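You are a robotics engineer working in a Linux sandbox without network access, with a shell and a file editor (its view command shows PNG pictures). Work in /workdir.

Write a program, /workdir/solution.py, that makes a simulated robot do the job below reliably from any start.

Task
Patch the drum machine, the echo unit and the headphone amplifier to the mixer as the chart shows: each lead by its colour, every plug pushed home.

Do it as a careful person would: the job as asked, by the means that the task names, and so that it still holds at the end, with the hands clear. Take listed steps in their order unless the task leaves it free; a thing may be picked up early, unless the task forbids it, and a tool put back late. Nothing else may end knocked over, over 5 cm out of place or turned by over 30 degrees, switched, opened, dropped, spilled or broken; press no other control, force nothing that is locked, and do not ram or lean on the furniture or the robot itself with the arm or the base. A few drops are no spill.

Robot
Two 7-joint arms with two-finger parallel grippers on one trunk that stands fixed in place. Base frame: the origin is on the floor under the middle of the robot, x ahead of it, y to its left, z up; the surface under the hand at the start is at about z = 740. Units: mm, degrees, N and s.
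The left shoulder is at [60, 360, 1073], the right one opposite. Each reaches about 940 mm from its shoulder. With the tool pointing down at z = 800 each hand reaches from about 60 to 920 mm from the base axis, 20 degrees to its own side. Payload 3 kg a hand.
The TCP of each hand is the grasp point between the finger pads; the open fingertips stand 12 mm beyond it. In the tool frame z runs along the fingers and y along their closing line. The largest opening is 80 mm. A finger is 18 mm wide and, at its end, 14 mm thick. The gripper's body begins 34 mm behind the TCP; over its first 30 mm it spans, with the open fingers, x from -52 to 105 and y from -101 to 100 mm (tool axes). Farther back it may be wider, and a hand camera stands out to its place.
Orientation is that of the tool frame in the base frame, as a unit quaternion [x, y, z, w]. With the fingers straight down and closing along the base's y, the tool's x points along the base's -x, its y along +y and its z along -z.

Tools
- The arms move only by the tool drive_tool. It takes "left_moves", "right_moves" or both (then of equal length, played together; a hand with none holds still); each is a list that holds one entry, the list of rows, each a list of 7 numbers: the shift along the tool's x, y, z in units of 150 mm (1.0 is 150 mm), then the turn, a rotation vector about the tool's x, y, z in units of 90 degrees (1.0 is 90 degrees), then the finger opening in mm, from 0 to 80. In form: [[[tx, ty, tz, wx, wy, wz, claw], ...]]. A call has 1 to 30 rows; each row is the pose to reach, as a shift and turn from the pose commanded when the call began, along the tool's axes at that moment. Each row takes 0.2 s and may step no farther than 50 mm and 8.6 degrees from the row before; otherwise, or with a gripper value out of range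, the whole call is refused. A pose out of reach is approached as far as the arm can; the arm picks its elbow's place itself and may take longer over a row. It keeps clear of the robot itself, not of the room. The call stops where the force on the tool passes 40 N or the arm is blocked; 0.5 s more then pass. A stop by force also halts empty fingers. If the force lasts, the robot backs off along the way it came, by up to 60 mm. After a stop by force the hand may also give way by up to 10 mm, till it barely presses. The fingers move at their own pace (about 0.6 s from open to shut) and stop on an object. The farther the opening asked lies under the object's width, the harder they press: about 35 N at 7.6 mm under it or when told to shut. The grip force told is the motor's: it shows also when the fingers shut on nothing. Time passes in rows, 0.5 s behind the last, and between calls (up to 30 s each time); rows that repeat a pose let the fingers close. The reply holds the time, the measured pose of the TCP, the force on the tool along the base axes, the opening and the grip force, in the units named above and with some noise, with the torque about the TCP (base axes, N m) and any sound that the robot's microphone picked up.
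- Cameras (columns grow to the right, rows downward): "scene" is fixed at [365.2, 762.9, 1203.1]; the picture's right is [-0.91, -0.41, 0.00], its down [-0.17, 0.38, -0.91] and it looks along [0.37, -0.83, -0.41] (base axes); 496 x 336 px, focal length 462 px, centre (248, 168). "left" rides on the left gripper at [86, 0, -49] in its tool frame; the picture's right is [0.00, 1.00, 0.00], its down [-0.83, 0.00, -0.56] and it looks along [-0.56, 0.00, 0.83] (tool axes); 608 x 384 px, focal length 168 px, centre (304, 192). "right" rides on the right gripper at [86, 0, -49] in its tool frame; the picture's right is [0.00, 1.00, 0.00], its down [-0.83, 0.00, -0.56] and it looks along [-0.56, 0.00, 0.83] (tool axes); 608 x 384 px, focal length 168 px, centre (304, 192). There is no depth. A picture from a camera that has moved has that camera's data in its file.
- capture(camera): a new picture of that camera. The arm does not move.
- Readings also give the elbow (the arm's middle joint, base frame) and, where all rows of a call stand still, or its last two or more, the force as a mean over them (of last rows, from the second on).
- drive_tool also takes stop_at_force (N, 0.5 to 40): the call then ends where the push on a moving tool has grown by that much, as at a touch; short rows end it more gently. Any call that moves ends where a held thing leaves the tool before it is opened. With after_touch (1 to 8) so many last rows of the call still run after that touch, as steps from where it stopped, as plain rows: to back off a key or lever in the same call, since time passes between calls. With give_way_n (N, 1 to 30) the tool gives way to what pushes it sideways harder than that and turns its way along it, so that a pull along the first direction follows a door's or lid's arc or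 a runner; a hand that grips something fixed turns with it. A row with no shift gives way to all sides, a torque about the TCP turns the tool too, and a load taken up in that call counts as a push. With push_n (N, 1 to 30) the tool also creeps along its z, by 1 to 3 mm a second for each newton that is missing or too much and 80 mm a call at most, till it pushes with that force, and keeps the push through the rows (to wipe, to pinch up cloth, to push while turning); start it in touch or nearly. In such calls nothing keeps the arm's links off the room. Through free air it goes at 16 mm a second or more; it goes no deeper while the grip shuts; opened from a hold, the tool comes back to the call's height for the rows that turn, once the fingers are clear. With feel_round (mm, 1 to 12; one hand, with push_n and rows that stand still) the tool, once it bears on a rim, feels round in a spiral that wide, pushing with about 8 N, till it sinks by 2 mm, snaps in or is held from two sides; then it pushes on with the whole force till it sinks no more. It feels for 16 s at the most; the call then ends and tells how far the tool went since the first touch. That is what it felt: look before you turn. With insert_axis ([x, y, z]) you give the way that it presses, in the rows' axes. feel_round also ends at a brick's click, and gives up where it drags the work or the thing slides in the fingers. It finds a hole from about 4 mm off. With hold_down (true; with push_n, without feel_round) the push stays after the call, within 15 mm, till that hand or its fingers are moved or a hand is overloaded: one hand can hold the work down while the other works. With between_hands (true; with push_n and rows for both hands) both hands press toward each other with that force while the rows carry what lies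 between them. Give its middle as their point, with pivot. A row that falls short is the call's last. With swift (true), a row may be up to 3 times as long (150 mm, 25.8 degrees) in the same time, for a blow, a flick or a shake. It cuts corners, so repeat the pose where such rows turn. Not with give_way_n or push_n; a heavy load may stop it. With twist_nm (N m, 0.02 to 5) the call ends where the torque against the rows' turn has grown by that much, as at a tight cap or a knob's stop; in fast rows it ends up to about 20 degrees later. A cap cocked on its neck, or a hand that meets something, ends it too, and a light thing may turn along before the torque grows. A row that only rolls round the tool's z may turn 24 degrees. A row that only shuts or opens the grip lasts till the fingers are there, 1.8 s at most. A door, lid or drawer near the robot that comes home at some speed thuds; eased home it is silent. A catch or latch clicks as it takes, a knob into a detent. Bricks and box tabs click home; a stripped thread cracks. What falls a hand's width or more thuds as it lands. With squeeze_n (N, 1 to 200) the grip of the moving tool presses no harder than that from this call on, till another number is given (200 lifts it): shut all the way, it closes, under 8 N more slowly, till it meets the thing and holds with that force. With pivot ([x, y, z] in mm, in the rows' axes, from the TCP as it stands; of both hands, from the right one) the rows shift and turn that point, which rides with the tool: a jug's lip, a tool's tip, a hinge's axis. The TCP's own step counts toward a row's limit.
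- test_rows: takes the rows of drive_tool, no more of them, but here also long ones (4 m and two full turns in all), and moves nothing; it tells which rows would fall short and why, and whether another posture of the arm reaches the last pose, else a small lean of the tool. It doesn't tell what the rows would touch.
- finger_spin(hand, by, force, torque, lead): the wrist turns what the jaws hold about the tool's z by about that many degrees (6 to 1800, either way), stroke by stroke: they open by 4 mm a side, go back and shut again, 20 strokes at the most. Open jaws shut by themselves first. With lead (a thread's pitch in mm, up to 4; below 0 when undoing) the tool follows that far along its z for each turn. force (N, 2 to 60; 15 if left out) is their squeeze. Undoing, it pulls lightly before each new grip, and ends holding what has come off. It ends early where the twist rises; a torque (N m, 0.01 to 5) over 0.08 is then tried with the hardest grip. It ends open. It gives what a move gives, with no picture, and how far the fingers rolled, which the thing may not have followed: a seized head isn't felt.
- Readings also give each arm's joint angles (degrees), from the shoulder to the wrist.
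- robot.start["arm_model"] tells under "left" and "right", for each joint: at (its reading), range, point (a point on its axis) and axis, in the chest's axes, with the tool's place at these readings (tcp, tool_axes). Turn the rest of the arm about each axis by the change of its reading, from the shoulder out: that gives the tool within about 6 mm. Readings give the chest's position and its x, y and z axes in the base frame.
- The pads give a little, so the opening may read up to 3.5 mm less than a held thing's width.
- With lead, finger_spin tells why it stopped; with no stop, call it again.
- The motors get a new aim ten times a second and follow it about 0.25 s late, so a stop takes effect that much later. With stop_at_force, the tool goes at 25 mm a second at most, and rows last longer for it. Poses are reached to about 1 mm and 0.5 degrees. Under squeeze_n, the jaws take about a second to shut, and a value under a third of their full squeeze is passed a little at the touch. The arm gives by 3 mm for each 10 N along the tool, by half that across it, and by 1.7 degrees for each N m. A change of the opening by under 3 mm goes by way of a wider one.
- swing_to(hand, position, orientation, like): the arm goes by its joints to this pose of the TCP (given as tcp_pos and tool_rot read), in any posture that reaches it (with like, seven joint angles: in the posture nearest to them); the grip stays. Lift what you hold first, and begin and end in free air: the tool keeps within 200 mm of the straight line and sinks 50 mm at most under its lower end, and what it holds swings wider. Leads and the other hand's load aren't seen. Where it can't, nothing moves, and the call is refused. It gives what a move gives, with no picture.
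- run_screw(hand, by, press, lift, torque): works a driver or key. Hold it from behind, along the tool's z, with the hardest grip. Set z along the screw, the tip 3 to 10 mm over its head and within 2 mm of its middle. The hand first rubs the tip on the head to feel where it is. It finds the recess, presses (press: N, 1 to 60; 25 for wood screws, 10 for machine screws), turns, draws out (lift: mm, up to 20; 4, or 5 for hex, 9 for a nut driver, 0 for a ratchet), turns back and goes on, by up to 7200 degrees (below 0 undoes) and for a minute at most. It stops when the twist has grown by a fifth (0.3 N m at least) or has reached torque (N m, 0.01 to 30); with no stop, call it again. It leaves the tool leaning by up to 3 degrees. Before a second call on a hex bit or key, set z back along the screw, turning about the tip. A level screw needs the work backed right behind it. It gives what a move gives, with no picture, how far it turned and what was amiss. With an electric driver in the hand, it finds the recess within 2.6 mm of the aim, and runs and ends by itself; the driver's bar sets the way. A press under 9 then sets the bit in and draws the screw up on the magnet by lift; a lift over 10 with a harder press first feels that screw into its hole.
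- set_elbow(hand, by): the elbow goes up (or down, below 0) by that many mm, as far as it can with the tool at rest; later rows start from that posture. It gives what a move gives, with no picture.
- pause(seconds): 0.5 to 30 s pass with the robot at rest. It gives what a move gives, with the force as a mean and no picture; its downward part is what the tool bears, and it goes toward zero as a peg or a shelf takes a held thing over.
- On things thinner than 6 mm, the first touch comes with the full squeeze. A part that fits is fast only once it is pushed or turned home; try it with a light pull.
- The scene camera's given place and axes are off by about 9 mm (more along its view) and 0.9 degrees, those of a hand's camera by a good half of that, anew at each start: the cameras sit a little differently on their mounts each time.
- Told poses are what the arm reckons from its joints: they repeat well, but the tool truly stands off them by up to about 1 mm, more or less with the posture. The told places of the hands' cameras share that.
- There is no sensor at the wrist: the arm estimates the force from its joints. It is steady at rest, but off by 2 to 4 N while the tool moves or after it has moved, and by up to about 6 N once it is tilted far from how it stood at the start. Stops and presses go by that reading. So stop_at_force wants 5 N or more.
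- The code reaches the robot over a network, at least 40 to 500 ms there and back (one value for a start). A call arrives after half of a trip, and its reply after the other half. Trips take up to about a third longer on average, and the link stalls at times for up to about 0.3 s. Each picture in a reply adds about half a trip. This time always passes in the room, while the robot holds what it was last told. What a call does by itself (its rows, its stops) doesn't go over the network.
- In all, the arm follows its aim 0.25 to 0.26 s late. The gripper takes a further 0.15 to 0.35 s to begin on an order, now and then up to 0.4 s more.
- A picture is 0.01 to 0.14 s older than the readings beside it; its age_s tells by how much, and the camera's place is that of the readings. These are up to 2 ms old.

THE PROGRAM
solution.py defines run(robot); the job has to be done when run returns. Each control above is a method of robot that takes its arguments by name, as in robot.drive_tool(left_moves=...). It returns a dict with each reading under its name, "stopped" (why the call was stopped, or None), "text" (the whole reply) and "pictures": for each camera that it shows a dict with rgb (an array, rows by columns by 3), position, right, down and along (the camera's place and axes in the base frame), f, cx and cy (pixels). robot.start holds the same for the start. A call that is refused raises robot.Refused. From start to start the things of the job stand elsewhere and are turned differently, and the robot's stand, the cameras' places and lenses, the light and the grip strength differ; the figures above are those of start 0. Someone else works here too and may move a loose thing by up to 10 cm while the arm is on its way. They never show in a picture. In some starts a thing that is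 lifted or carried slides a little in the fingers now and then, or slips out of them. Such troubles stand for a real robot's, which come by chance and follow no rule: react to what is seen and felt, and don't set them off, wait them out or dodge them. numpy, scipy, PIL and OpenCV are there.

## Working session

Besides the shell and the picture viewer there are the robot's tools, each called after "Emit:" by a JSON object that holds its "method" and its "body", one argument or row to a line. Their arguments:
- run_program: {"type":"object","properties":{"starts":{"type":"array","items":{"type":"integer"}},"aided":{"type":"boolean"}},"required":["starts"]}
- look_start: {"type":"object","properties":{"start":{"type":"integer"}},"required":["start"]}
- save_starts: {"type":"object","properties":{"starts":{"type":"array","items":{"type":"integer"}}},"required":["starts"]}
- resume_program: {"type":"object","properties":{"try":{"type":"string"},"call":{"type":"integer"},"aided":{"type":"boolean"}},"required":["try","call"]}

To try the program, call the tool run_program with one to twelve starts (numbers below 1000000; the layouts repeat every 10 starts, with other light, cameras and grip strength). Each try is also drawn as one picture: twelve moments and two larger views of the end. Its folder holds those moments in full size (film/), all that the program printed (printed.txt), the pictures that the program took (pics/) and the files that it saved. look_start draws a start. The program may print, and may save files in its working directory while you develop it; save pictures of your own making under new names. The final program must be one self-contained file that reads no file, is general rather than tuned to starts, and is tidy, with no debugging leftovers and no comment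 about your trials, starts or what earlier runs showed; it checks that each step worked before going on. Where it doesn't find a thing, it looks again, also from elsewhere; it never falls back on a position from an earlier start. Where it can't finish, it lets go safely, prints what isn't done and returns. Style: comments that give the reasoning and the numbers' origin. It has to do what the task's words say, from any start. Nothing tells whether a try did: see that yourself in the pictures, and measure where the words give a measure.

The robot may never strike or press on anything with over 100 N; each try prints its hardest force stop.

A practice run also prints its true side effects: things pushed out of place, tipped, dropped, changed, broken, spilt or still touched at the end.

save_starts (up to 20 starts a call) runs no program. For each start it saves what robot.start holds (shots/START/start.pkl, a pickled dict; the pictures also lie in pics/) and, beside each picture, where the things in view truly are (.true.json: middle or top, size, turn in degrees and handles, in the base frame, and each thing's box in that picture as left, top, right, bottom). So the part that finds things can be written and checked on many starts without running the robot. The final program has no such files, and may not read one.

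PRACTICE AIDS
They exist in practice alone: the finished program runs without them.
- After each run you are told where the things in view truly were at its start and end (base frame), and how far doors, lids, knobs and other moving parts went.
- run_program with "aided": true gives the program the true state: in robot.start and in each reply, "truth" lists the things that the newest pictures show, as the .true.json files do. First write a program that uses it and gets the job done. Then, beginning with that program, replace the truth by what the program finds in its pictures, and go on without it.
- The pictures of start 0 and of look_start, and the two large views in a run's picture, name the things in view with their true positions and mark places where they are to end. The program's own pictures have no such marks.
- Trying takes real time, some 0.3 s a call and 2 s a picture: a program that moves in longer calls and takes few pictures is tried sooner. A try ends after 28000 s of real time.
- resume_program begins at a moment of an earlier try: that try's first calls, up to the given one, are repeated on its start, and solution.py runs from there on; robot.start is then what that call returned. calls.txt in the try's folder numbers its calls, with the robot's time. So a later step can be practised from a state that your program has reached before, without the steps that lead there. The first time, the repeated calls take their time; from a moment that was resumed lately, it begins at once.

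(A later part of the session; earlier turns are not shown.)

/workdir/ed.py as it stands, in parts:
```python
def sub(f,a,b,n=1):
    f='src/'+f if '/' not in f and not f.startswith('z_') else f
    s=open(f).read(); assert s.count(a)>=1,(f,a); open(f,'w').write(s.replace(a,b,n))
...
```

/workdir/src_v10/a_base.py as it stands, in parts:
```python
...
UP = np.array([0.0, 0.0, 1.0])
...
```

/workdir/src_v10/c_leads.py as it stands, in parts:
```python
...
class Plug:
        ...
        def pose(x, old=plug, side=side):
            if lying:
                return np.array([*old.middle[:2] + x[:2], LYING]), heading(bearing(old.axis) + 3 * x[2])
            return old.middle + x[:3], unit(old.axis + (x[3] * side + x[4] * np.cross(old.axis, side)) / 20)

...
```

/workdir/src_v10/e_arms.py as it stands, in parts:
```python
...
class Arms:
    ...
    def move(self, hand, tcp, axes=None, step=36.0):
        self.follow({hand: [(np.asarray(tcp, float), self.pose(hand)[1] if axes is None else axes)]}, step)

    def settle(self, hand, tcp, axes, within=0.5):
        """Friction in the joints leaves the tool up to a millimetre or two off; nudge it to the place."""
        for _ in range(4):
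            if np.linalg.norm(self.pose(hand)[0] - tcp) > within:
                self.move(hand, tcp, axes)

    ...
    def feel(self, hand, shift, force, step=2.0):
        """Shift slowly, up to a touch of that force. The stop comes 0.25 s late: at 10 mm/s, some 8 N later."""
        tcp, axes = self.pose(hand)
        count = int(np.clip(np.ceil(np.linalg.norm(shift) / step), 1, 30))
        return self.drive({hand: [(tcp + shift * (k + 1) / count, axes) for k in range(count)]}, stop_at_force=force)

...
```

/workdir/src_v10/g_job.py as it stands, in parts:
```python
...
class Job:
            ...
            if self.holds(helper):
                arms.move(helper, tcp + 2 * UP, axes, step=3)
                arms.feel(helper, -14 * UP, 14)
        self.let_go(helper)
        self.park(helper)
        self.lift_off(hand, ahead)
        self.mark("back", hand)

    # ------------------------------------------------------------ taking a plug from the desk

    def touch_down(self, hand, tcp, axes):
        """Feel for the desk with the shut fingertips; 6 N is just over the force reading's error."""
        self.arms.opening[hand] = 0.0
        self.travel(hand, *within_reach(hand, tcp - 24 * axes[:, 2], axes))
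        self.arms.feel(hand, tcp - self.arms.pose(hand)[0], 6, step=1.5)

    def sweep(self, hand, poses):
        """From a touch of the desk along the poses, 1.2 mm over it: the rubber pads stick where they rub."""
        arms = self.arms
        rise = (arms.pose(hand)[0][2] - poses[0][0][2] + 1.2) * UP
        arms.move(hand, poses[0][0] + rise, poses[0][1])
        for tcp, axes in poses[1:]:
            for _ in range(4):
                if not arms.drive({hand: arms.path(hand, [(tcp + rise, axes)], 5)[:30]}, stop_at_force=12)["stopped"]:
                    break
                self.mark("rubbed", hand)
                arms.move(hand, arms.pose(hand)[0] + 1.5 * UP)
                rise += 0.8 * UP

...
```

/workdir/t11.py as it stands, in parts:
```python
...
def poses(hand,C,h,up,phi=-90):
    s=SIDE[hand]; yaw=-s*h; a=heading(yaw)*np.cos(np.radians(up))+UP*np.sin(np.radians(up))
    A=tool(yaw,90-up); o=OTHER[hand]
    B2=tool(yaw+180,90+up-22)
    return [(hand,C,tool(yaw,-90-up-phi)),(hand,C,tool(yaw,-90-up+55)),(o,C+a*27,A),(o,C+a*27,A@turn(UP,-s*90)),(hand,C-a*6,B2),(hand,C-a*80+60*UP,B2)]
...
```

```bash
cd /workdir; sed -n 268,512p src/g_job.py
```

```text
            raise Trouble(f"another lead lies across the {colour} plug")
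        # Fingertips that stay 4.7 mm up pass over another lead's cable, and still have the barrel's flank.
        spares = (4.7, 1.5) if grips is square_grips and crowded(views, self.room.boxes, colour, plugs[0]) else (1.5,)
        plans = (choose_grasp(self.room, hand, plugs[0], grips, clutter, spare) for spare in spares)
        plan = next(filter(None, plans), None)
        self.mark("note", "spares", spares, plugs[0].middle, plugs[0].score, plan and (plan[0], plan[1].tcp, plan[1].opening))
        if not plan:
            raise Trouble(f"the {colour} plug lies less handily than it seemed from afar")
        grasp = plan[1]
        others = self.other_plugs(views + overhead, colour, plugs[0].middle, np.array([70, 110]))
        start = run_up(self.room, hand, grasp, others)
        self.mark("note", "run up", np.linalg.norm(start - grasp.tcp), *[o.middle - plugs[0].middle for o in others])
        arms.opening[hand] = grasp.opening
        if arms.misses(hand, arms.pose(hand)[0], grasp.axes):
            # A new turn of the hand is made clear of the boxes.
            self.travel(hand, *within_reach(hand, start - 105 * grasp.axes[:, 2], grasp.axes), DESK + 130)
        arms.move(hand, *within_reach(hand, start - 42 * grasp.axes[:, 2], grasp.axes))
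        arms.move(hand, start - 14 * grasp.axes[:, 2], grasp.axes, step=12)
        # Sliding in from beyond the pin, a finger shoves a plug that lies too close out of the way.
        for goal in (start, grasp.tcp) if np.any(start != grasp.tcp) else (start,):
            arms.feel(hand, goal - arms.pose(hand)[0], 12)
            if np.linalg.norm(arms.pose(hand)[0] - goal) > 5:
                raise Trouble(f"the fingers met something beside the {colour} plug")
        if len(spares) > 1:
            arms.settle(hand, grasp.tcp, grasp.axes)
        width = arms.grip(hand, 0)
        self.mark("note", "width", width)
        if not (on_barrel(width) if grips is square_grips else self.holds(hand)):
            arms.grip(hand, grasp.opening)
            raise Trouble(f"the fingers did not shut on the {colour} barrel alone")
        self.mark("taken", hand)
        self.missed[colour] = []
        tcp, axes = arms.pose(hand)
        grasp.held.middle += (grasp.tcp - tcp) @ axes * [1, 0, 1]
        arms.move(hand, tcp + 20 * UP, step=10)
        return grasp

    def untried(self, colour, plugs, grips):
        """The plugs at which this kind of grip has not failed yet."""
        return [plug for plug in plugs if not any(
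            kind is grips and np.linalg.norm(plug.middle - place) < 12 for kind, place in self.missed[colour])]

    def bring_in(self, colour, plugs, views, later, must=True):
        """Move a lead that lies awkwardly, by either plug and with either hand; False if there is no way to.
        If it must be moved, it may also be laid out anew or be pushed."""
        arms, room, taker = self.arms, self.room, self.near_hand(colour)
        plugs = sorted(plugs[:2], key=lambda plug: (room.arched(plug.middle), -SIDE[taker] * plug.middle[1]))
        clutter, free = clutter_measure(views, room.boxes, colour), len(self.open_ends(colour)) == 2
        for plug, hand in itertools.product(self.untried(colour, plugs, askew_grips), (taker, OTHER[taker])):
            plan = choose_grasp(room, hand, plug, askew_grips, clutter)
            others = plan and self.other_plugs(views, colour, plug.middle, np.array([180, 230]))
            way = plan and free and choose_place(room, later, hand, taker, plan[1], plug.axis, others, clutter)
            self.mark("note", "bring", hand, plug.middle, plan and (round(plan[0], 1), plan[1].angles), way and way[-1][0])
            if way or must and plan and (hand == taker or not free):
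                break
        else:
            stroke = must and choose_stroke(room, taker, room.in_the_open(plugs))
            if stroke:
                self.missed[colour] = []
                self.rake(taker, stroke)
            return bool(stroke)
        if hand != taker:
            self.park(taker)
        grasp = self.take(hand, colour, plan[1], askew_grips, clutter, views)
        # Held across its corners, the barrel has kept its direction.
        axis = grasp.axes @ grasp.held.axis if arms.width(hand) < 15 else grasp.plug.axis
        way = free and choose_place(room, later, hand, taker, grasp, axis, others, clutter)
        if way:
            tcp, axes = way[-1]
            self.mark("note", "place", tcp, lean_and_yaw(hand, axes, 0))
            arms.follow({hand: way + [(tcp - 5 * UP, axes)]}, step=12)
            self.mark("placed", hand)
            arms.grip(hand, grasp.opening + 6)
            arms.move(hand, *within_reach(hand, tcp - 45 * axes[:, 2], axes), step=14)
        if not way or hand != taker:
            self.recover(colour)
        return True

    def make_ready(self, first):
        """Before a lead is patched, move those that lie awkwardly and would then be harder to get at.
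        This is put off for as long as may be, so that they do not come to lie on top of earlier ones."""
        room, hand, views = self.room, self.near_hand(first), None
        ys = room.middle + SIDE[hand] * np.arange(500, 0, -120)
        low, high = (room.edge, ys.min() - 130, LYING), (980, ys.max() + 130, LYING + 20)
        soon = later = room.with_lead(first, PATCH[first])
        for colour in PATCH:
            if colour == first or self.near_hand(colour) != hand or len(self.open_ends(colour)) < 2:
                continue
            for _ in range(4 * (colour not in self.ready)):
                try:
                    seen, views = views or self.scan(hand, [(790, y, DESK + 180) for y in ys]), None
                    plugs = self.loose_plugs(seen, colour, low, high)
                    self.mark("ready", colour=colour, plugs=plugs)
                    if any(handy(later, hand, plug, 5, 6.5) for plug in plugs):
                        self.ready.add(colour)
                    if (colour in self.ready or fetch_cost(soon, hand, plugs) < fetch_cost(room, hand, plugs) + 1
                            or self.trapping_box(seen, colour, plugs)
                            or not self.bring_in(colour, room.in_the_open(plugs), seen, later)):
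                        views = seen
                        break
                except Trouble as trouble:
                    print(f"{colour} lead: {trouble}")
                    self.mark("trouble", *HANDS)
                    self.recover(colour)
            later = later.with_lead(colour, PATCH[colour])

    # ------------------------------------------------------------ turning it in the hand

    def retake(self, hand, plug, axes, opening=28.0):
        """Take the barrel from behind, as for plugging in, while the other hand holds the pin."""
        arms, helper = self.arms, OTHER[hand]
        tcp = plug.at(BARREL - HOLD)
        arms.opening[hand] = opening
        arms.move(hand, *within_reach(hand, tcp + 40 * axes[:, 0] - 35 * axes[:, 2], axes))
        self.mark("behind", hand, helper)
        arms.move(hand, tcp, axes, step=10)
        arms.settle(hand, tcp, axes)
        if not on_barrel(arms.grip(hand, 0)):
            arms.grip(hand, 28)
            raise Trouble("the plug was not taken from the other hand")
        arms.grip(helper, 30)
        self.mark("retaken", hand, helper)
        tcp, axes = arms.pose(helper)
        arms.move(helper, tcp - 50 * axes[:, 2], step=20)
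        arms.move(helper, tcp - 150 * axes[:, 2])

    def regrip(self, hand, held, rise, place):
        """A plug from the desk lies across the fingers. The other hand holds its pin while this one
        comes again from behind. The pin is turned a quarter in between, so that each hand's closing
        centres it in one direction."""
        arms, helper, side = self.arms, OTHER[hand], SIDE[hand]
        yaw = HANDING * side
        plug = Plug(place, -tool(yaw, 90 - TIP_UP)[:, 2])
        slant = np.degrees(np.arctan2(held.axis[0], held.axis[2]))
        # The helper's camera keeps to the side where the first hand's camera is not.
        if slant < 0:
            showing, holding = tool(yaw, -90 - TIP_UP - slant), tool(yaw, 90 - TIP_UP)
        else:
            showing, holding = tool(yaw + 180, 90 + TIP_UP - slant), tool(yaw + 180, TIP_UP - 90)
        turned, behind = tool(yaw, 90 - TIP_UP) @ turn(UP, -90 * side), from_behind(plug.axis, UP)
        shown = place - showing @ held.middle
        arms.skirt(hand, [within_reach(hand, p, arms.pose(hand)[1]) for p in rise] + [(shown, showing)])
        if not on_barrel(arms.width(hand)):
            raise Trouble("the plug slipped out")
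        arms.opening[helper] = 30.0
        arms.follow({helper: [(plug.at(150), holding), (plug.at(80), holding)]})
        plug.middle = arms.pose(hand)[0] + arms.pose(hand)[1] @ held.middle
        self.mark("shown", hand, helper)
        gap = self.pinch(helper, plug.at(BARREL + 12), holding, plug.axis)
        arms.grip(hand, 40)
        self.mark("vise", hand, helper)
        vise, clear = arms.pose(helper)[0], plug.at(-95) + 110 * UP
        arms.follow({hand: [within_reach(hand, *pose) for pose in (
            (shown - 45 * showing[:, 2], showing), (clear, showing), (clear, behind))]})
        arms.move(helper, vise, turned)
        self.retake(hand, Plug(arms.pose(helper)[0] - (BARREL + 12 + gap) * plug.axis, plug.axis), behind)

    def pinch(self, hand, tcp, axes, axis):
        """Shut on a pin; at tcp the fingers would touch the barrel's face. Returns their likely gap to it."""
        arms, opening = self.arms, self.arms.opening[hand]
        # If the fingers shut on the barrel's edge, the plug sticks out farther than thought.
        for gap in (2.5, 6.0, 10.0):
            arms.move(hand, tcp + gap * axis, axes, step=14)
            arms.settle(hand, tcp + gap * axis, axes)
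            if 1.2 < arms.grip(hand, 0) < 6:
                return max(gap - 2, 2.5)
            missed = arms.width(hand) <= 1.2
            arms.grip(hand, opening)
            if missed:
                break
        raise Trouble("the second hand missed the pin")

    def find_hanging(self, hand, colour, near):
        """With the camera level with the plug and looking away from the robot, the plain wall is behind it.

        A plug that moves by 3 mm between two looks seems 7 mm off, half the length of the pads. The error changes
        sign with the order of the looks, so the hand goes to and fro until two pairs of them agree.
        """
        arms, side, views, plug = self.arms, -SIDE[hand], [], None
        arms.opening[hand] = 80.0
        for sight, yaw in ((56, 78), (20, 65)) * 5:
            axes = tool(side * yaw, -80)
            arms.move(hand, near - 135 * heading(side * sight) + 5 * UP - axes @ CAMERA, axes)
            views = views[-1:] + [arms.look(hand)]
            if len(views) == 2:
                found = find_plugs(views, self.room.boxes, colour, near - 55, near + 55, least=0.5)
                self.mark("plans", plugs=found, plans=[])
                if not found:
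                    raise Trouble(f"the hanging {colour} plug is not in sight")
                if plug and np.linalg.norm(found[0].middle - plug.middle) < 2.5:
                    return found[0]
                plug = found[0]
        raise Trouble(f"the hanging {colour} plug does not come to rest")

    def catch(self, hand, colour):
        """The lead hangs from one hand. The other takes its lower plug by the pin; returns that in its own axes."""
        arms, helper, side = self.arms, OTHER[hand], SIDE[hand]
        waiting = (np.array([590.0, -90 * side, DESK + 400]), tool(65 * side, -80))
        for attempt in range(3):
            top, holding = within_reach(hand, [700 - 10 * attempt, 10 * side * attempt, DESK + 640], arms.pose(hand)[1])
            arms.follow({hand: [(top - 66 * UP, holding)], helper: [waiting]}, step=28)
            # The lead swings and creeps for seconds before it hangs plumb; a slow rise gives it that time.
            arms.move(hand, top, step=1.6)
            if not on_barrel(arms.width(hand)):
                raise Trouble("the plug slipped out")
            try:
                # The cable bends down over 60 mm.
                plug = self.find_hanging(helper, colour, arms.pose(hand)[0] + [5, 60 * side, -298])
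                axes = across(plug.axis, heading(90 * side))
                # The pads' middle lies 4 mm beyond the TCP; at that slant a finger's flank is 10 mm from its middle.
                tcp = plug.at(BARREL + 10) - 4 * axes[:, 2]
                arms.opening[helper] = 36.0
                arms.follow({helper: [(tcp - 90 * axes[:, 2], axes), (tcp - 30 * axes[:, 2], axes)]})
                self.pinch(helper, tcp, axes, plug.axis)
                self.mark("caught", helper)
                tcp, axes = arms.pose(helper)
                arms.move(hand, tcp + [-20, 10 * side, 210], step=24)
                if not self.holds(helper):
                    raise Trouble("the pin slipped out")
                return Plug((plug.middle - tcp) @ axes * [1, 0, 1], plug.axis @ axes * [1, 0, 1])
            except Trouble as trouble:
                print(f"{colour} lead: {trouble}")
                arms.grip(helper, 50)
                tcp, axes = arms.pose(helper)
                arms.move(helper, tcp - 70 * axes[:, 2], step=20)
        raise Trouble(f"the lower {colour} plug was not caught")

    def carry(self, hand, key):
        """Bring both ends to the jack, never more than 260 mm apart: one hand pin down, the other beside it."""
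        arms, helper, side = self.arms, OTHER[hand], SIDE[hand]
        jack, axes = self.room.jack(key), tool(self.room.boxes[key[0]].yaw, -LEAN)
        vise, waiting = arms.pose(helper)[0], tool(78 * side, -45)
        # The helper keeps farther from the robot, so that the cable stays behind the first hand.
        arms.follow({hand: [(vise + [-60, 70 * side, 140], axes)], helper: [(vise + [20, -70 * side, 10], waiting)]})
        self.mark("carried", hand, helper)
        for place, helper_height in (([-30, 0, 290], 260), ([-70, 0, 200], 185)):
            arms.follow({hand: [(jack + place, axes)],
                         helper: [within_reach(helper, jack + [25, -205 * side, helper_height], waiting)]})
        self.mark("carried", hand, helper)

    def hand_back(self, hand, colour, held):
        """The first hand takes the caught plug from the helper. That stays 205 mm from the plugged end:
        any nearer, the slack may bulge out between the open fingers, and the hand would later hook it."""
        arms, helper = self.arms, OTHER[hand]
        tcp, axes = arms.pose(helper)
```

```bash
cd /workdir; cat src/e_arms.py; cat runs/044_start80/printed.txt | head -30; ls runs/044_start80 runs/045* runs/046*; sed -n 160,190p runs/044_start80/calls.txt
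```

```text
# ---------------------------------------------------------------- the arms

def shoulder(hand):
    return np.array([60.0, 360.0 * SIDE[hand], 1073.0])


def forearm(hand, tcp, axes):
    """The wrist's middle, and the direction from there to the elbow when that is on top.

    From the arm model: the last axis starts 207 mm behind the TCP and 88 mm beside the wrist,
    and the two links are 327 and 393 mm long.
    """
    along = axes[:, 2]
    home = shoulder(hand) - (tcp - 207 * along)
    wrist = tcp - 207 * along + 88 * unit(home - along * (home @ along))
    reach, home = np.linalg.norm(shoulder(hand) - wrist), unit(shoulder(hand) - wrist)
    bend = np.arccos(np.clip((reach ** 2 + 393 ** 2 - 327 ** 2) / (2 * 393 * reach), -1, 1))
    return wrist, home * np.cos(bend) + unit(UP - home * home[2]) * np.sin(bend)


def posture(hand, tcp, axes):
    """The wrist's distance from the shoulder (719 at most) and the last joint's angle (-209 to 119)."""
    wrist, to_elbow = forearm(hand, tcp, axes)
    joint = SIDE[hand] * np.degrees(np.arctan2(to_elbow @ axes[:, 1], to_elbow @ axes[:, 0]))
    return np.linalg.norm(shoulder(hand) - wrist), (joint + 225) % 360 - 225


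def in_reach(hand, tcp, axes):
    reach, joint = posture(hand, tcp, axes)
    return reach < 713 and -194 < joint < 104


def within_reach(hand, tcp, axes):
    """A pose on the way, drawn toward the shoulder and turned off the last joint's stops as far as need be."""
    tcp = np.array(tcp, float)
    for _ in range(200):
        reach, joint = posture(hand, tcp, axes)
        if reach < 712:
            break
        tcp += 4 * unit((shoulder(hand) - tcp) * [1, 1, 0])
    return tcp, axes @ turn(UP, SIDE[hand] * (joint - np.clip(joint, -200, 110)))


def lean_and_yaw(hand, axes, joint):
    """Tool axes as a lean (rotation vector) from straight down, after a yaw that winds as the last joint does."""
    lean = unit(np.cross(-UP, axes[:, 2])) * np.arccos(np.clip(-axes[2, 2], -1, 1))
    yaw = bearing(-Rotation.from_rotvec(-lean).apply(axes[:, 0]))
    return np.append(np.degrees(lean), yaw + 360 * np.round((SIDE[hand] * joint - yaw) / 360))


def between(start, end, step):
    """Poses on a straight line from start to end, each given as (place, lean and yaw); a row may turn 8.6 degrees."""
    def turns(count):
        now = np.linspace(start[1], end[1], count + 1)
        return Rotation.from_rotvec(now[:, :3], degrees=True) * Rotation.from_matrix([tool(yaw) for yaw in now[:, 3]])

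    fine = turns(20)
    angle = 20 * np.degrees((fine[:-1].inv() * fine[1:]).magnitude().max())
    count = int(np.ceil(max(np.linalg.norm(end[0] - start[0]) / step, angle / 8, 1e-6)))
    return list(zip(np.linspace(start[0], end[0], count + 1), turns(count).as_matrix()))[1:]


def finger_points(opening):
    """The fingers' outline in the tool's axes: 18 by 14 mm at the tip, and spreading toward the palm."""
    sections = (([0, 7, 14], 12), ([0, 16], -4), ([8, 24], -20), ([30], -31))
    return np.concatenate([grid([-9, 0, 9], s * (opening / 2 + np.array(ys)), [z]).reshape(-1, 3)
                           for s in (-1, 1) for ys, z in sections])


CAMERA = np.array([86.0, 0.0, -49.0])
# The hand's outline in its own axes: palm, the block opposite the camera, the camera, the wrist.
BODY_POINTS = np.concatenate([
    grid([-20, 20], np.linspace(-101, 101, 15), [-35, -60, -90]).reshape(-1, 3),
    grid([-52, -36], [-22, 0, 22], [-43, -80]).reshape(-1, 3),
    [(x, y, z) for y in (-14, 14) for x, z in ((96, -51), (110, -71), (75, -62), (50, -80))],
    [55 * heading(a) - z * UP for a in range(0, 360, 30) for z in (115, 160, 210)]])


def arm_gap(room, hand, tcp, axes, opening):
    """How far hand and forearm stay from the room. The fingers' place is known 2 mm better than the rest."""
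    body, fingers = (tcp + points @ axes.T for points in (BODY_POINTS, finger_points(opening)))
    wrist, to_elbow = forearm(hand, tcp, axes)
    # The forearm is a row of balls 120 mm thick. Its end is wider, and dips when the wrist bends sideways.
    balls = wrist + np.multiply.outer([0, 50, 100, 160], to_elbow)
    inward = SIDE[hand] * unit(np.cross(to_elbow, axes[:, 2]))
    # A housing stands out there on the inner side. Its place is unsure by 25 mm, so it keeps wide of standing plugs.
    housing = wrist + 75 * inward[None]
    return min(room.clearance(body).min(), body[:, 2].min() - DESK, room.clearance(fingers).min() + 2,
               room.clearance(balls).min() - 60 - 35 * abs(inward[2]), room.clearance(housing, 35).min() - 40)


class Arms:
    """The robot's two arms and hand cameras."""

    def __init__(self, robot):
        self.robot, self.told = robot, dict(robot.start)
        self.opening = dict.fromkeys(HANDS, 80.0)
        self.mounts = dict.fromkeys(HANDS, np.zeros(6))
        self.whites = dict.fromkeys(HANDS, np.ones(3, np.float32))

    def call(self, control, **arguments):
        try:
            reply = getattr(self.robot, control)(**arguments)
        except self.robot.Refused as refusal:
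            raise Trouble(f"{control} was refused: {refusal}") from None
        self.told.update(reply)
        return reply

    def pose(self, hand):
        return np.array(self.told[hand + "_tcp_pos"]), Rotation.from_quat(self.told[hand + "_tool_rot"]).as_matrix()

    def joints(self, hand):
        return self.told[hand + "_joint angles"]

    def width(self, hand):
        return self.told[hand + "_grip_width"]

    def look(self, hand):
        picture = self.call("capture", camera=hand)["pictures"][hand]
        view = View(picture, hand, *self.pose(hand), self.width(hand), self.mounts[hand])
        view.white = self.whites[hand]
        return view

    def rows(self, hand, poses):
        """Poses as rows of drive_tool: along the tool's axes, in units of 150 mm and 90 degrees."""
        tcp, axes = self.pose(hand)
        return [[[*map(float, (p - tcp) @ axes / 150),
                  *map(float, Rotation.from_matrix(axes.T @ r).as_rotvec(degrees=True) / 90), self.opening[hand]]
                 for p, r in poses]]

    def drive(self, paths, **options):
        """One call that takes each hand through its poses."""
        count = max(map(len, paths.values()))
        moves = {hand + "_moves": self.rows(hand, poses + poses[-1:] * (count - len(poses)))
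                 for hand, poses in paths.items()}
        return self.call("drive_tool", **moves, **options)

    def path(self, hand, corners, step):
        """Poses from here through the corners, at most step apart, that keep the last joint off its stops."""
        tcp, axes = self.pose(hand)
        stops = [(tcp, lean_and_yaw(hand, axes, self.joints(hand)[6]))]
        stops += [(p, lean_and_yaw(hand, r, posture(hand, p, r)[1])) for p, r in corners]
        return [pose for a, b in zip(stops, stops[1:]) for pose in between(a, b, step)]

    def misses(self, hand, tcp, axes):
        """Whether the tool is more than 10 mm or 8 degrees from that pose."""
        here, now = self.pose(hand)
        return np.linalg.norm(here - tcp) > 10 or np.trace(now.T @ axes) < 2.98  # 1 + 2 cos(8 degrees)

    def follow(self, corners, step=36.0):
        """Take each hand through its list of corner poses; raises Trouble if it is stopped or falls short."""
        paths = {hand: self.path(hand, poses, step) for hand, poses in corners.items()}
        count = max(map(len, paths.values()))
        # The shorter path is spread over as many rows as the longer, so that both hands arrive together.
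        paths = {hand: [poses[(k + 1) * len(poses) // (count + 1)] for k in range(count)]
                 for hand, poses in paths.items()}
        # Up to 22 rows keep a call's whole turn under 180 degrees.
        for first in range(0, count, 22):
            part = {hand: poses[first:first + 22] for hand, poses in paths.items()}
            stopped = self.drive(part)["stopped"]
            for hand, poses in part.items():
                # Rows count from the commanded pose, which a push leaves some way from the measured one.
                if not stopped and self.misses(hand, *poses[-1]):
                    stopped = self.drive({hand: self.path(hand, poses[-1:], step)[:22]})["stopped"]
                if stopped or self.misses(hand, *poses[-1]):
                    raise Trouble(stopped or f"the {hand} hand fell short of {poses[-1][0].round()}")

    def skirt(self, hand, corners):
        """As follow, for a long way that would leave the arm's reach in between."""
        way = self.path(hand, corners, 28)
        self.follow({hand: [within_reach(hand, *pose) for pose in way[2:-1:3]] + way[-1:]}, step=30)

    def move(self, hand, tcp, axes=None, step=36.0):
        self.follow({hand: [(np.asarray(tcp, float), self.pose(hand)[1] if axes is None else axes)]}, step)

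    def settle(self, hand, tcp, axes, within=0.5):
        """Friction in the joints leaves the tool up to a millimetre or two off; nudge it to the place."""
        for _ in range(4):
            if np.linalg.norm(self.pose(hand)[0] - tcp) > within:
                self.move(hand, tcp, axes)

    def swing(self, hand, tcp, axes, like):
        self.call("swing_to", hand=hand, position=list(map(float, tcp)), like=like,
                  orientation=list(map(float, Rotation.from_matrix(axes).as_quat())))

    def feel(self, hand, shift, force, step=2.0):
        """Shift slowly, up to a touch of that force. The stop comes 0.25 s late: at 10 mm/s, some 8 N later."""
        tcp, axes = self.pose(hand)
        count = int(np.clip(np.ceil(np.linalg.norm(shift) / step), 1, 30))
        return self.drive({hand: [(tcp + shift * (k + 1) / count, axes) for k in range(count)]}, stop_at_force=force)

    def grip(self, hand, opening):
        """Set the fingers, and tell how wide they stay."""
        self.opening[hand] = float(opening)
        for _ in range(3):
            if not self.drive({hand: [self.pose(hand)] * 3})["stopped"]:
                break
        return self.width(hand)
All eight leads are patched.
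runs/044_start80:
calls.txt
film
film.png
pics
printed.txt
solution.py

runs/045_start80:
calls.txt
film
film.png
log.txt
pics
printed.txt
solution.py
v001_r_start.pkl
v002_r_lifted.pkl
v003_r_swept.pkl
v004_r_back.pkl
v005_r_felt.pkl
v006_r_felt2.pkl
v007_r_open.pkl

runs/046_start80:
calls.txt
film
film.png
pics
printed.txt
solution.py
160 271.8 s drive_tool
161 271.9 s capture
162 273.8 s drive_tool
163 273.9 s capture
164 280.2 s drive_tool
165 281.6 s swing_to
166 284.8 s drive_tool
167 288.5 s drive_tool
168 293.9 s drive_tool
169 296.3 s drive_tool
170 297.9 s drive_tool
171 299.8 s drive_tool
172 300.6 s drive_tool
173 301.6 s drive_tool
174 302.9 s drive_tool
175 307.6 s drive_tool
176 309.2 s drive_tool
177 311.1 s drive_tool
178 312.6 s drive_tool
179 314.0 s drive_tool
180 315.7 s drive_tool
181 320.1 s drive_tool
182 321.6 s drive_tool
183 326.2 s drive_tool
184 326.2 s capture
185 328.8 s drive_tool
186 328.9 s capture
187 330.7 s drive_tool
188 330.8 s capture
189 332.7 s drive_tool
190 332.8 s capture
```

```bash
cd /workdir; cat runs/045_start80/printed.txt | head -80; cat runs/046_start80/printed.txt; tail -40 runs/045_start80/solution.py; cat z_dev.py
```

```text
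start [699.6  73.1 805.5] [648.5 244.1 755.2] 11.2 ([-2.5, -0.2, 0.8], [-1.3, 1.8, 5.0], [0.07, -0.16, 0.23]) None [([699.0, 73.0, 797.0], 1, array([ 3.8, -0.1,  7.6]))]
[700.2  73.5 806.6]
lifted [687.9  70.2 819.4] [648.6 244.1 755.2] 11.4 ([-0.4, 1.3, -5.4], [-1.8, 2.4, 5.7], [-0.76, -0.13, -0.18]) None [([689.0, 72.0, 811.0], 14, array([3.6, 0.1, 7.9]))]
swept [689.   69.6 817.3] [752.1 236.8 757.4] 11.4 ([1.5, 0.6, -3.5], [0.7, -0.6, 0.0], [-0.63, 0.08, -0.12]) None [([690.0, 71.0, 809.0], 13, array([ 3.5, -0.2,  7.7]))]
back [698.3  73.4 806.7] [752.4 236.7 757.4] 11.2 ([-1.7, 0.1, -6.6], [0.2, -0.6, -0.5], [0.02, -0.06, 0.15]) None [([698.0, 74.0, 798.0], 0, array([3.6, 0.4, 7.9]))]
felt [699.1  73.5 804.7] [752.3 236.6 757.6] 11.2 ([-4.7, -0.7, -1.7], [2.1, 0.1, 1.3], [-0.03, -0.2, 0.16]) (None, "stopped in row 7 (right hand): the force on the tool changed by as much as was asked; the commanded pose now lies on the row's line, as far along as the tool got") [([699.0, 74.0, 796.0], 0, array([3.4, 0.4, 8. ]))]
felt2 [699.   73.5 804.7] [752.3 236.6 757.6] 11.2 ([-3.2, -0.3, 0.3], [2.0, -0.3, 1.2], [-0.08, 0.04, 0.05]) (None, "stopped in row 6 (right hand): the force on the tool changed by as much as was asked; the commanded pose now lies on the row's line, as far along as the tool got") [([699.0, 74.0, 796.0], 0, array([3.3, 0.4, 8. ]))]
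open [699.   73.5 804.8] [752.3 236.5 757.5] 20.3 ([-1.6, 1.1, -0.6], [2.0, -0.5, 1.2], [-0.13, -0.06, 0.08]) None [([699.0, 74.0, 796.0], 0, array([3.4, 0.4, 8.1]))]
t: 311.1
left_tcp_pos: [752.1, 236.3, 757.8]
left_tool_rot: [0.714, 0.667, -0.158, 0.147]
left_ft_force: [0.9, -0.9, -0.6]
left_wrist_torque: [0.04, 0.15, 0.01]
left_grip_width: 0.0
left_gripper_force: 0.0
left_joint angles: [-12.8, 56.4, 22.9, 86.7, 9.0, 41.0, -100.2]
left_elbow: [364.9, 396.1, 1185.0]
right_tcp_pos: [699.1, 73.0, 806.2]
right_tool_rot: [0.035, 0.981, 0.003, 0.19]
right_ft_force: [-2.4, -2.0, -6.6]
right_wrist_torque: [0.08, -0.15, 0.22]
right_grip_width: 11.2
right_gripper_force: 36.9
right_joint angles: [32.7, 53.2, 2.7, 82.1, -30.5, 30.1, 62.8]
right_elbow: [312.1, -193.0, 1196.1]
right joints allow a turn about the tool's z of: [100.0, -280.0]
chest position: [0.0, -0.1, 1072.9]
chest axes: [[1.0, 0.0, -0.0001], [0.0, 1.0, 0.0], [0.0001, 0.0, 1.0]]
stops so far: 1, the hardest at 40 N
stopped in row 7 (right hand): the force on the tool changed by as much as was ask
[([699.0, 73.0, 798.0], -94.0, 0), ([691.0, -55.0, 801.0], 132.0, 1)]
    r = job.room
    dump("room.pkl", dict(boxes={n: (b.middle, b.yaw) for n, b in r.boxes.items()}, chart=(r.chart.foot, r.chart.yaw), edge=r.edge, mounts=job.arms.mounts, whites=job.arms.whites))
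_track = Room.track
def track(self, box, views, lost=False):
    old = np.append(box.middle, box.yaw); seen = _track(self, box, views, lost); d = np.append(box.middle, box.yaw) - old
    if np.abs(d).max() > 2.5: print("  track", box.name, d)
    return seen
Room.track = track
MARKS = "trouble".split(); SCENES = "trouble".split()
_survey = Job.survey
def survey(self, shift):
    _survey(self, shift); saveroom(self)
Job.survey = survey
_run = run
def run(robot):
    try:
        _run(robot)
    finally:
        _print(open("log.txt").read().splitlines()[-1][:100])
def run(robot):
    job = Job(robot); restore(job, {'boxes': {'echo unit': ([662.2251429703061, -288.3696484853147, 786.0021224766251], -4.485708427596317), 'headphone amp': ([662.793332414568, -398.5625969731165, 786.1117816172074], -5.528325207377531), 'drum machine': ([659.4000965137635, 134.82204390965754, 786.5633963999371], -4.032862595072431), 'mixer': ([642.9315925919923, -103.87013856269076, 790.9743440607717], -3.4298177781255075)}, 'chart': ([918.2319771431585, -44.0, 740.0], -1.0), 'edge': 541.5352971196737, 'plugged': {('drum machine', 'HAT'): 'yellow', ('mixer', 'CH 3'): 'yellow'}, 'mounts': {'left': [-2.561593801013464, -2.1936703024014266, 3.6995504336231138, 0.42680056393484567, 0.34783880226314673, -0.4843552967658635], 'right': [-4.154932268389107, -3.757514284515943, 5.4918200665393995, 0.10261657282947216, -0.19508858068571167, 0.196524317144356]}, 'whites': {'left': [0.9294058680534363, 0.9984143972396851, 1.0720881223678589], 'right': [0.9616581201553345, 0.9851250052452087, 1.0526206493377686]}, 'opening': {'left': 20.0, 'right': 30.0}}); arms = job.arms; arms.opening = dict(left=0.0, right=0.0)
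    def show(tag, r=None):
        heard = r and (r.get("heard"), r.get("stopped"))
        F = arms.told["right_ft_force"], arms.told["left_ft_force"], arms.told["right_wrist_torque"]
        v = arms.look("right", tag)
        p = [(x["centre"], x["tilt"], (np.array(x["centre"]) - v.tcp) @ v.tool) for x in v.truth if "yellow jack" in x["name"] and x["centre"][1] > 0]
        _print(tag, arms.pose("right")[0], arms.pose("left")[0], arms.width("right"), F, heard, p)
    show("start")
    box = job.room.boxes["drum machine"]; side = 1; helper = "right"; hand = "left"; ahead = heading(box.yaw); depth = 48
    tcp, axes = arms.pose(helper); _print(box.jack("HAT") + HOLD * UP); jack = tcp - HOLD * UP
    tips = box.place(box.half[0] - depth - 38, side * (box.half[1] + 20))
    stroke = [finger_pose(tips + way * ahead, tool(box.yaw - 90 * side, -25), DESK - 3) for way in (0, depth + 56)]
    feet = box.place(12 - box.half[0], 0, DESK - box.middle[2])
    tip = turn(heading(box.yaw + 90), -9); roll = turn(ahead, 13 * side) @ tip
    arms.move(helper, feet + tip @ (jack - feet) + roll @ (HOLD * UP), roll @ axes, step=3); show("lifted")
    job.sweep(hand, stroke); show("swept")
    arms.move(helper, tcp + 2 * UP, axes, step=3); show("back")
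    show("felt", arms.feel(helper, -14 * UP, 14))
    show("felt2", arms.feel(helper, -14 * UP, 16))
    arms.grip(helper, 20); show("open")


# ======== development hooks
import pickle, time, traceback
np.set_printoptions(precision=1, suppress=True, linewidth=200)
N = [0]
_print = print
def print(*a):
    with open("log.txt", "a") as f: _print(*a, file=f)
_look = Arms.look
def dump(name, obj):
    pickle.dump(obj, open(name, "wb"))
def vstate(v):
    return dict(rgb=v.rgb.astype(np.uint8), f=v.f, centre=v.centre, told_eye=v.told_eye, told_axes=v.told_axes, hand=v.hand, tcp=v.tcp,
                tool=v.tool, opening=v.opening, white=v.white, eye=v.eye, axes=v.axes)
def look(self, hand, tag=""):
    v = _look(self, hand); N[0] += 1
    import sys
    tag = tag or sys._getframe(1).f_code.co_name.strip("<>")
    v.truth = self.told.get("truth"); v.name = f"v{N[0]:03d}_{hand[0]}_{tag}"
    dump(v.name + ".pkl", dict(vstate(v), truth=v.truth, told={k: x for k, x in self.told.items() if k not in ("pictures", "arm_model", "truth", "text")}))
    return v
Arms.look = look
def scene(self, tag):
    p = self.arms.call("capture", camera="scene")["pictures"]["scene"]
    cv2.imwrite(f"s{N[0]:03d}_{tag}.png", np.asarray(p["rgb"])[..., ::-1])
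def mark(self, tag, *hands, **more):
    T = f"t={self.arms.told['t']:.0f} c={CALLS[0]}"
    if tag == "plans":
        print("  plugs", *[f"{p.middle} b{bearing(p.axis):.0f} z{p.axis[2]:.2f} s{p.score:.2f};" for p in more["plugs"]], "plans", *[f"{c:.1f} {g.tcp} {lean_and_yaw('left', g.axes, 0).round()};" for c, g in more["plans"]], T)
        return
    if tag == "ready":
        dump(f"state{CALLS[0]:04d}.pkl", state(self))
        return print("== ready", more["colour"], *[f"{p.middle} b{bearing(p.axis):.0f} s{p.score:.2f};" for p in more["plugs"]], T, f"v={N[0]}")
    if tag == "note":
        return print("  note", *hands)
    if tag == "push":
        r = more["reply"]; h = hands[0]
        print("  push", self.arms.pose(h)[0] - more["hole"] - HOLD * UP, r[h + "_ft_force"], "stop" if r["stopped"] else "", "SNAP" if "snap" in str(r.get("heard")) else "", T)
        return
    if tag == "rubbed": print("  rubbed", T)
    if tag in MARKS:
        for h in hands:
            v = self.arms.look(h, tag)
            near = [t for t in (v.truth or []) if "jack plug" in t["name"] and np.linalg.norm(np.array(t["centre"]) - v.tcp) < 35]
            print(f"  [{v.name} {T} w={self.arms.width(h):.1f} F={self.arms.told[h + '_ft_force']} M={self.arms.told[h + '_wrist_torque']} q3={self.arms.joints(h)[2]}]", *[((np.array(t["centre"]) - v.tcp) @ v.tool, t["yaw"], t["tilt"]) for t in near])
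    if tag in SCENES:
        scene(self, tag)
CALLS = [0]
_call = Arms.call
def call(self, control, **a):
    reply = _call(self, control, **a)
    CALLS[0] += 1
    if reply.get("heard") and "snap" not in reply["heard"]: print("  !", reply["heard"], reply["t"], CALLS[0])
    if control == "swing_to": print("  swing", a["hand"], np.array(self.joints(a["hand"])), reply["stopped"])
    return reply
Arms.call = call
_plug_one = Job.plug_one
def plug_one(self, colour, wide, fussy):
    print(f"== {colour} {self.open_ends(colour)[0][1]} wide={wide} t={self.arms.told['t']:.0f} c={CALLS[0]} v={N[0]}")
    dump(f"state{CALLS[0]:04d}.pkl", state(self))
    return _plug_one(self, colour, wide, fussy)
Job.plug_one = plug_one
def state(job):
    r = job.room
    return dict(boxes={n: (b.middle.tolist(), float(b.yaw)) for n, b in r.boxes.items()}, chart=(r.chart.foot.tolist(), float(r.chart.yaw)), edge=float(r.edge), plugged=dict(r.plugged),
                mounts={h: m.tolist() for h, m in job.arms.mounts.items()}, whites={h: m.tolist() for h, m in job.arms.whites.items()}, opening={h: float(o) for h, o in job.arms.opening.items()})
def restore(job, d):
    job.room = Room({n: Box(n, *p) for n, p in d["boxes"].items()}, Chart(*d["chart"]), d["edge"]); job.room.plugged = d["plugged"]
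    job.arms.mounts = {h: np.array(m) for h, m in d["mounts"].items()}; job.arms.whites = {h: np.array(m, np.float32) for h, m in d["whites"].items()}; job.arms.opening = d["opening"]
for _n in ("free_lead", "rake", "aim", "lay_down"):
    def _w(self, *a, _f=getattr(Job, _n), _n=_n):
        print("  " + _n, *[x.name if isinstance(x, Box) else [p[0] for p in x[::3]] if isinstance(x, list) else x[:, 2] if getattr(x, "shape", 0) == (3, 3) else x for x in a])
        return _f(self, *a)
    setattr(Job, _n, _w)
Job.mark = mark
def saveroom(job):
    r = job.room
    dump("room.pkl", dict(boxes={n: (b.middle, b.yaw) for n, b in r.boxes.items()}, chart=(r.chart.foot, r.chart.yaw), edge=r.edge, mounts=job.arms.mounts, whites=job.arms.whites))
_track = Room.track
def track(self, box, views, lost=False):
    old = np.append(box.middle, box.yaw); seen = _track(self, box, views, lost); d = np.append(box.middle, box.yaw) - old
    if np.abs(d).max() > 2.5: print("  track", box.name, d)
    return seen
Room.track = track
MARKS = "trouble".split(); SCENES = "trouble".split()
_survey = Job.survey
def survey(self, shift):
    _survey(self, shift); saveroom(self)
Job.survey = survey
_run = run
def run(robot):
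    try:
        _run(robot)
    finally:
        _print(open("log.txt").read().splitlines()[-1][:100])
```

Emit:
{"method": "resume_program", "body": {
  "try": "044_start80",
  "call": 173,
  "aided": true
}}

```text
start 80: the program ran to its end; ended at 302 s after 1 calls; force stops 1, the hardest at 40 N; side effects: mix yellow lead a is still touched; mix yellow lead is still touched; picture: runs/047_start80/film.png
truly, at the start (base frame, mm): red patch lead middle [716.0, 115.0, 743.0]; red jack plug middle [669.0, 277.0, 747.0], turned 109.0 degrees; red jack plug middle [763.0, -48.0, 746.0], turned -1.0 degrees; orange patch lead middle [800.0, 170.0, 743.0]; orange jack plug middle [803.0, 338.0, 746.0], turned 178.0 degrees; orange jack plug middle [797.0, 1.0, 746.0], turned 0.0 degrees; yellow patch lead middle [871.0, 89.0, 745.0]; yellow jack plug middle [928.0, 249.0, 746.0], turned 165.0 degrees; yellow jack plug middle [811.0, -69.0, 746.0], turned -19.0 degrees; green patch lead middle [870.0, 126.0, 743.0]; green jack plug middle [871.0, 293.0, 746.0], turned -21.0 degrees; green jack plug middle [860.0, -39.0, 746.0], turned -47.0 degrees; blue patch lead middle [767.0, -347.0, 744.0]; blue jack plug middle [749.0, -179.0, 746.0], turned -178.0 degrees; blue jack plug middle [783.0, -515.0, 746.0], turned -6.0 degrees; purple patch lead middle [766.0, -368.0, 743.0]
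truly, at the end (base frame, mm): red jack plug middle [669.0, 277.0, 746.0], turned 145.0 degrees; orange patch lead middle [800.0, 170.0, 743.0]; orange jack plug middle [803.0, 338.0, 746.0], turned 178.0 degrees; orange jack plug middle [797.0, 1.0, 746.0], turned 0.0 degrees; yellow patch lead middle [721.0, 20.0, 872.0]; yellow jack plug middle [690.0, 70.0, 809.0], turned -95.0 degrees; yellow jack plug middle [691.0, -55.0, 801.0], turned 133.0 degrees; green patch lead middle [868.0, 125.0, 743.0]; green jack plug middle [866.0, 293.0, 746.0], turned 91.0 degrees; green jack plug middle [860.0, -40.0, 746.0], turned -177.0 degrees; pink patch lead middle [830.0, -328.0, 743.0]; pink jack plug middle [842.0, -160.0, 746.0], turned -5.0 degrees; black patch lead middle [873.0, -288.0, 743.0]; black jack plug middle [873.0, -119.0, 746.0], turned 1.0 degrees; drum machine middle [655.0, 136.0, 772.0], turned -95.0 degrees; mixer middle [642.0, -102.0, 770.0], turned -93.0 degrees
t: 301.6
left_tcp_pos: [650.6, 242.0, 755.3]
left_tool_rot: [0.714, 0.667, -0.158, 0.147]
left_ft_force: [1.1, -0.9, -1.3]
left_wrist_torque: [0.09, 0.21, 0.12]
left_grip_width: 13.5
left_gripper_force: 3.2
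left_joint angles: [-19.3, 44.4, 27.0, 113.1, 13.6, 27.8, -105.2]
left_elbow: [330.9, 415.1, 1247.0]
right_tcp_pos: [688.8, 69.1, 817.9]
right_tool_rot: [0.064, 0.958, 0.085, 0.265]
right_ft_force: [-1.6, 0.6, -5.2]
right_wrist_torque: [-0.41, -0.04, 0.09]
right_grip_width: 11.4
right_gripper_force: 36.9
right_joint angles: [38.5, 49.1, -7.3, 93.2, -37.1, 9.4, 78.0]
right_elbow: [295.1, -186.0, 1218.1]
left joints allow a turn about the tool's z of: [150.0, -250.0]
chest position: [0.0, 0.0, 1072.9]
chest axes: [[1.0, 0.0, -0.0001], [0.0, 1.0, -0.0001], [0.0001, 0.0001, 1.0]]
stops so far: 1, the hardest at 40 N
stopped in row 3 (left hand): the force on the tool passed its limit at 4
[([690.0, 70.0, 809.0], -95.0, 13), ([691.0, -55.0, 801.0], 133.0, 1)]
```

```bash
cd /workdir; cat runs/044_start61/printed.txt; ls runs/044_start61/pics | wc -l; ls runs/044_start61/film; wc -l runs/044_start*/calls.txt; ls runs/044_start61/pics | head -20
```

```text
red lead: another lead lies across the red plug
red lead: the plug slipped out
orange lead: the hanging orange plug is not in sight
orange lead: the hanging orange plug is not in sight
orange lead: the hanging orange plug is not in sight
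orange lead: the lower orange plug was not caught
All eight leads are patched.
430
00_0s.png
01_64s.png
02_116s.png
03_187s.png
04_298s.png
05_470s.png
06_772s.png
07_951s.png
08_1171s.png
09_1449s.png
10_1788s.png
11_2197s.png
   881 runs/044_start48/calls.txt
   888 runs/044_start56/calls.txt
  1081 runs/044_start61/calls.txt
   957 runs/044_start75/calls.txt
   892 runs/044_start77/calls.txt
   879 runs/044_start80/calls.txt
  5578 total
000_left.json
000_left.png
000_right.json
000_right.png
000_scene.json
000_scene.png
002_left.json
002_left.png
003_right.json
003_right.png
006_left.json
006_left.png
007_right.json
007_right.png
009_left.json
009_left.png
010_right.json
010_right.png
013_left.json
013_left.png
```

```bash
cd /workdir; python - <<'E'
from ed import *
sub('src/g_job.py', """                arms.feel(helper, -14 * UP, 14)
""", """                self.press_down(helper)
""")
sub('src/g_job.py', """    # ------------------------------------------------------------ taking a plug from the desk
""", """    def press_down(self, hand):
        \"\"\"Push the held plug until it sinks no more: the first push may do no more than take the box's weight off.\"\"\"
        for _ in range(4):
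            height = self.arms.pose(hand)[0][2]
            self.arms.feel(hand, -14 * UP, 16)
            if self.arms.pose(hand)[0][2] > height - 0.3:
                break

    # ------------------------------------------------------------ taking a plug from the desk
""")
sub('src/g_job.py', """        arms.move(hand, poses[0][0] + rise, poses[0][1])
""", """        arms.settle(hand, poses[0][0] + rise, poses[0][1], 0.4)
""")
E
cat mont.py; grep -n capture runs/044_start61/calls.txt | awk '{printf "%s:%s ", $1,$2}' | cut -c1-3000
```

```text
import sys,cv2,numpy as np
def mont(out,files,scale=1,cols=2):
    ims=[cv2.imread(f) for f in files]
    ims=[cv2.resize(i,None,fx=scale,fy=scale,interpolation=cv2.INTER_CUBIC) for i in ims]
    h=max(i.shape[0] for i in ims);w=max(i.shape[1] for i in ims)
    rows=(len(ims)+cols-1)//cols
    M=np.zeros((rows*h,cols*w,3),np.uint8)
    for k,i in enumerate(ims):
        M[(k//cols)*h:(k//cols)*h+i.shape[0],(k%cols)*w:(k%cols)*w+i.shape[1]]=i
    cv2.imwrite(out,M)
if __name__=='__main__':
    mont(sys.argv[1],sys.argv[4:],float(sys.argv[2]),int(sys.argv[3]))
2:2:3.6 3:3:4.1 5:5:7.3 6:6:7.8 8:8:11.2 9:9:11.7 11:11:16.1 12:12:16.6 14:14:21.6 15:15:22.2 17:17:25.5 18:18:26.1 20:20:28.6 21:21:29.1 23:23:32.3 24:24:32.8 27:27:43.8 29:29:46.3 31:31:49.1 33:33:51.8 35:35:54.2 37:37:64.6 39:39:67.2 41:41:69.8 43:43:72.3 45:45:79.8 47:47:81.7 79:79:158.1 81:81:160.0 83:83:162.8 96:96:187.4 98:98:189.5 111:111:215.3 126:126:242.7 128:128:244.8 136:136:262.6 138:138:265.3 140:140:268.0 142:142:270.6 144:144:273.1 146:146:281.5 148:148:284.1 150:150:286.7 152:152:289.2 171:171:344.7 173:173:347.2 175:175:349.8 177:177:352.7 179:179:360.1 181:181:361.9 187:187:376.6 189:189:379.2 191:191:381.8 193:193:384.3 195:195:389.2 197:197:391.9 199:199:394.5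 201:201:397.0 203:203:399.6 205:205:402.1 207:207:405.6 209:209:408.7 211:211:423.2 213:213:424.9 223:223:445.9 225:225:448.4 227:227:451.0 229:229:453.7 231:231:461.0 233:233:462.9 252:252:516.2 254:254:519.5 256:256:522.3 258:258:525.0 260:260:530.6 262:262:533.3 264:264:536.0 266:266:538.7 268:268:541.4 270:270:544.0 272:272:547.4 274:274:550.6 276:276:563.5 278:278:565.2 308:308:638.4 310:310:640.5 312:312:643.1 322:322:662.8 324:324:664.8 336:336:684.9 347:347:707.7 349:349:709.8 361:361:732.6 363:363:735.2 365:365:737.8 367:367:740.3 369:369:742.6 371:371:750.2 373:373:753.0 375:375:755.5 377:377:758.1 380:380:767.8 382:382:769.6 408:408:836.7 410:410:838.6 417:417:857.0 419:419:858.9 426:426:877.2 428:428:879.2 441:441:918.3 443:443:920.9 445:445:923.4 447:447:926.0 449:449:933.8 451:451:935.7 462:462:957.9 464:464:960.5 466:466:963.2 468:468:965.8 470:470:972.5 472:472:974.4 504:504:1048.6 506:506:1050.4 508:508:1052.9 521:521:1076.1 523:523:1078.1 536:536:1106.0 551:551:1134.2 553:553:1136.3 566:566:1161.3 568:568:1163.9 570:570:1166.5 572:572:1169.1 574:574:1171.8 576:576:1181.2 578:578:1183.9 580:580:1186.6 582:582:1189.3 584:584:1196.9 586:586:1198.8 614:614:1270.7 616:616:1272.7 618:618:1275.3 631:631:1301.0 633:633:1303.0 645:645:1322.7 657:657:1347.1 659:659:1349.1 671:671:1376.7 673:673:1379.3 675:675:1382.0 677:677:1384.5 679:679:1391.7 681:681:1393.4 712:712:1468.1 714:714:1470.0 716:716:1472.9 729:729:1497.1 731:731:1499.1 743:743:1519.1 757:757:1545.9 759:759:1548.0 770:770:1568.5 772:772:1571.0 774:774:1573.6 776:776:1576.1 778:778:1583.5 780:780:1585.2 814:814:1662.8 816:816:1664.8 818:818:1667.6 831:831:1690.9 833:833:1692.9 846:846:1723.3 859:859:1748.7 861:861:1750.7 870:870:1769.8 872:872:1772.5 874:874:1775.3 876:876:1778.0 878:878:1786.3 880:880:1788.2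 908:908:1857.4 910:910:1859.5 912:912:1862.3 922:922:1884.6 924:924:1886.6 937:937:1908.5 949:949:1932.8 951:951:1934.7 965:965:1964.6 967:967:1967.2 969:969:1969.7 971:971:1972.4 974:974:1982.9 976:976:1984.8 1007:1007:2059.1 1009:1009:2061.2 1011:1011:2064.0 1024:1024:2087.8 1026:1026:2089.8 1036:1036:2114.8 1049:1049:2140.0 1051:1051:2142.1 1065:1065:2172.0 1067:1067:2174.2 1069:1069:2176.3 1071:1071:2178.5 1074:1074:2186.3 1076:1076:2188.6 1078:1078:2191.0 1080:1080:2193.3 
```

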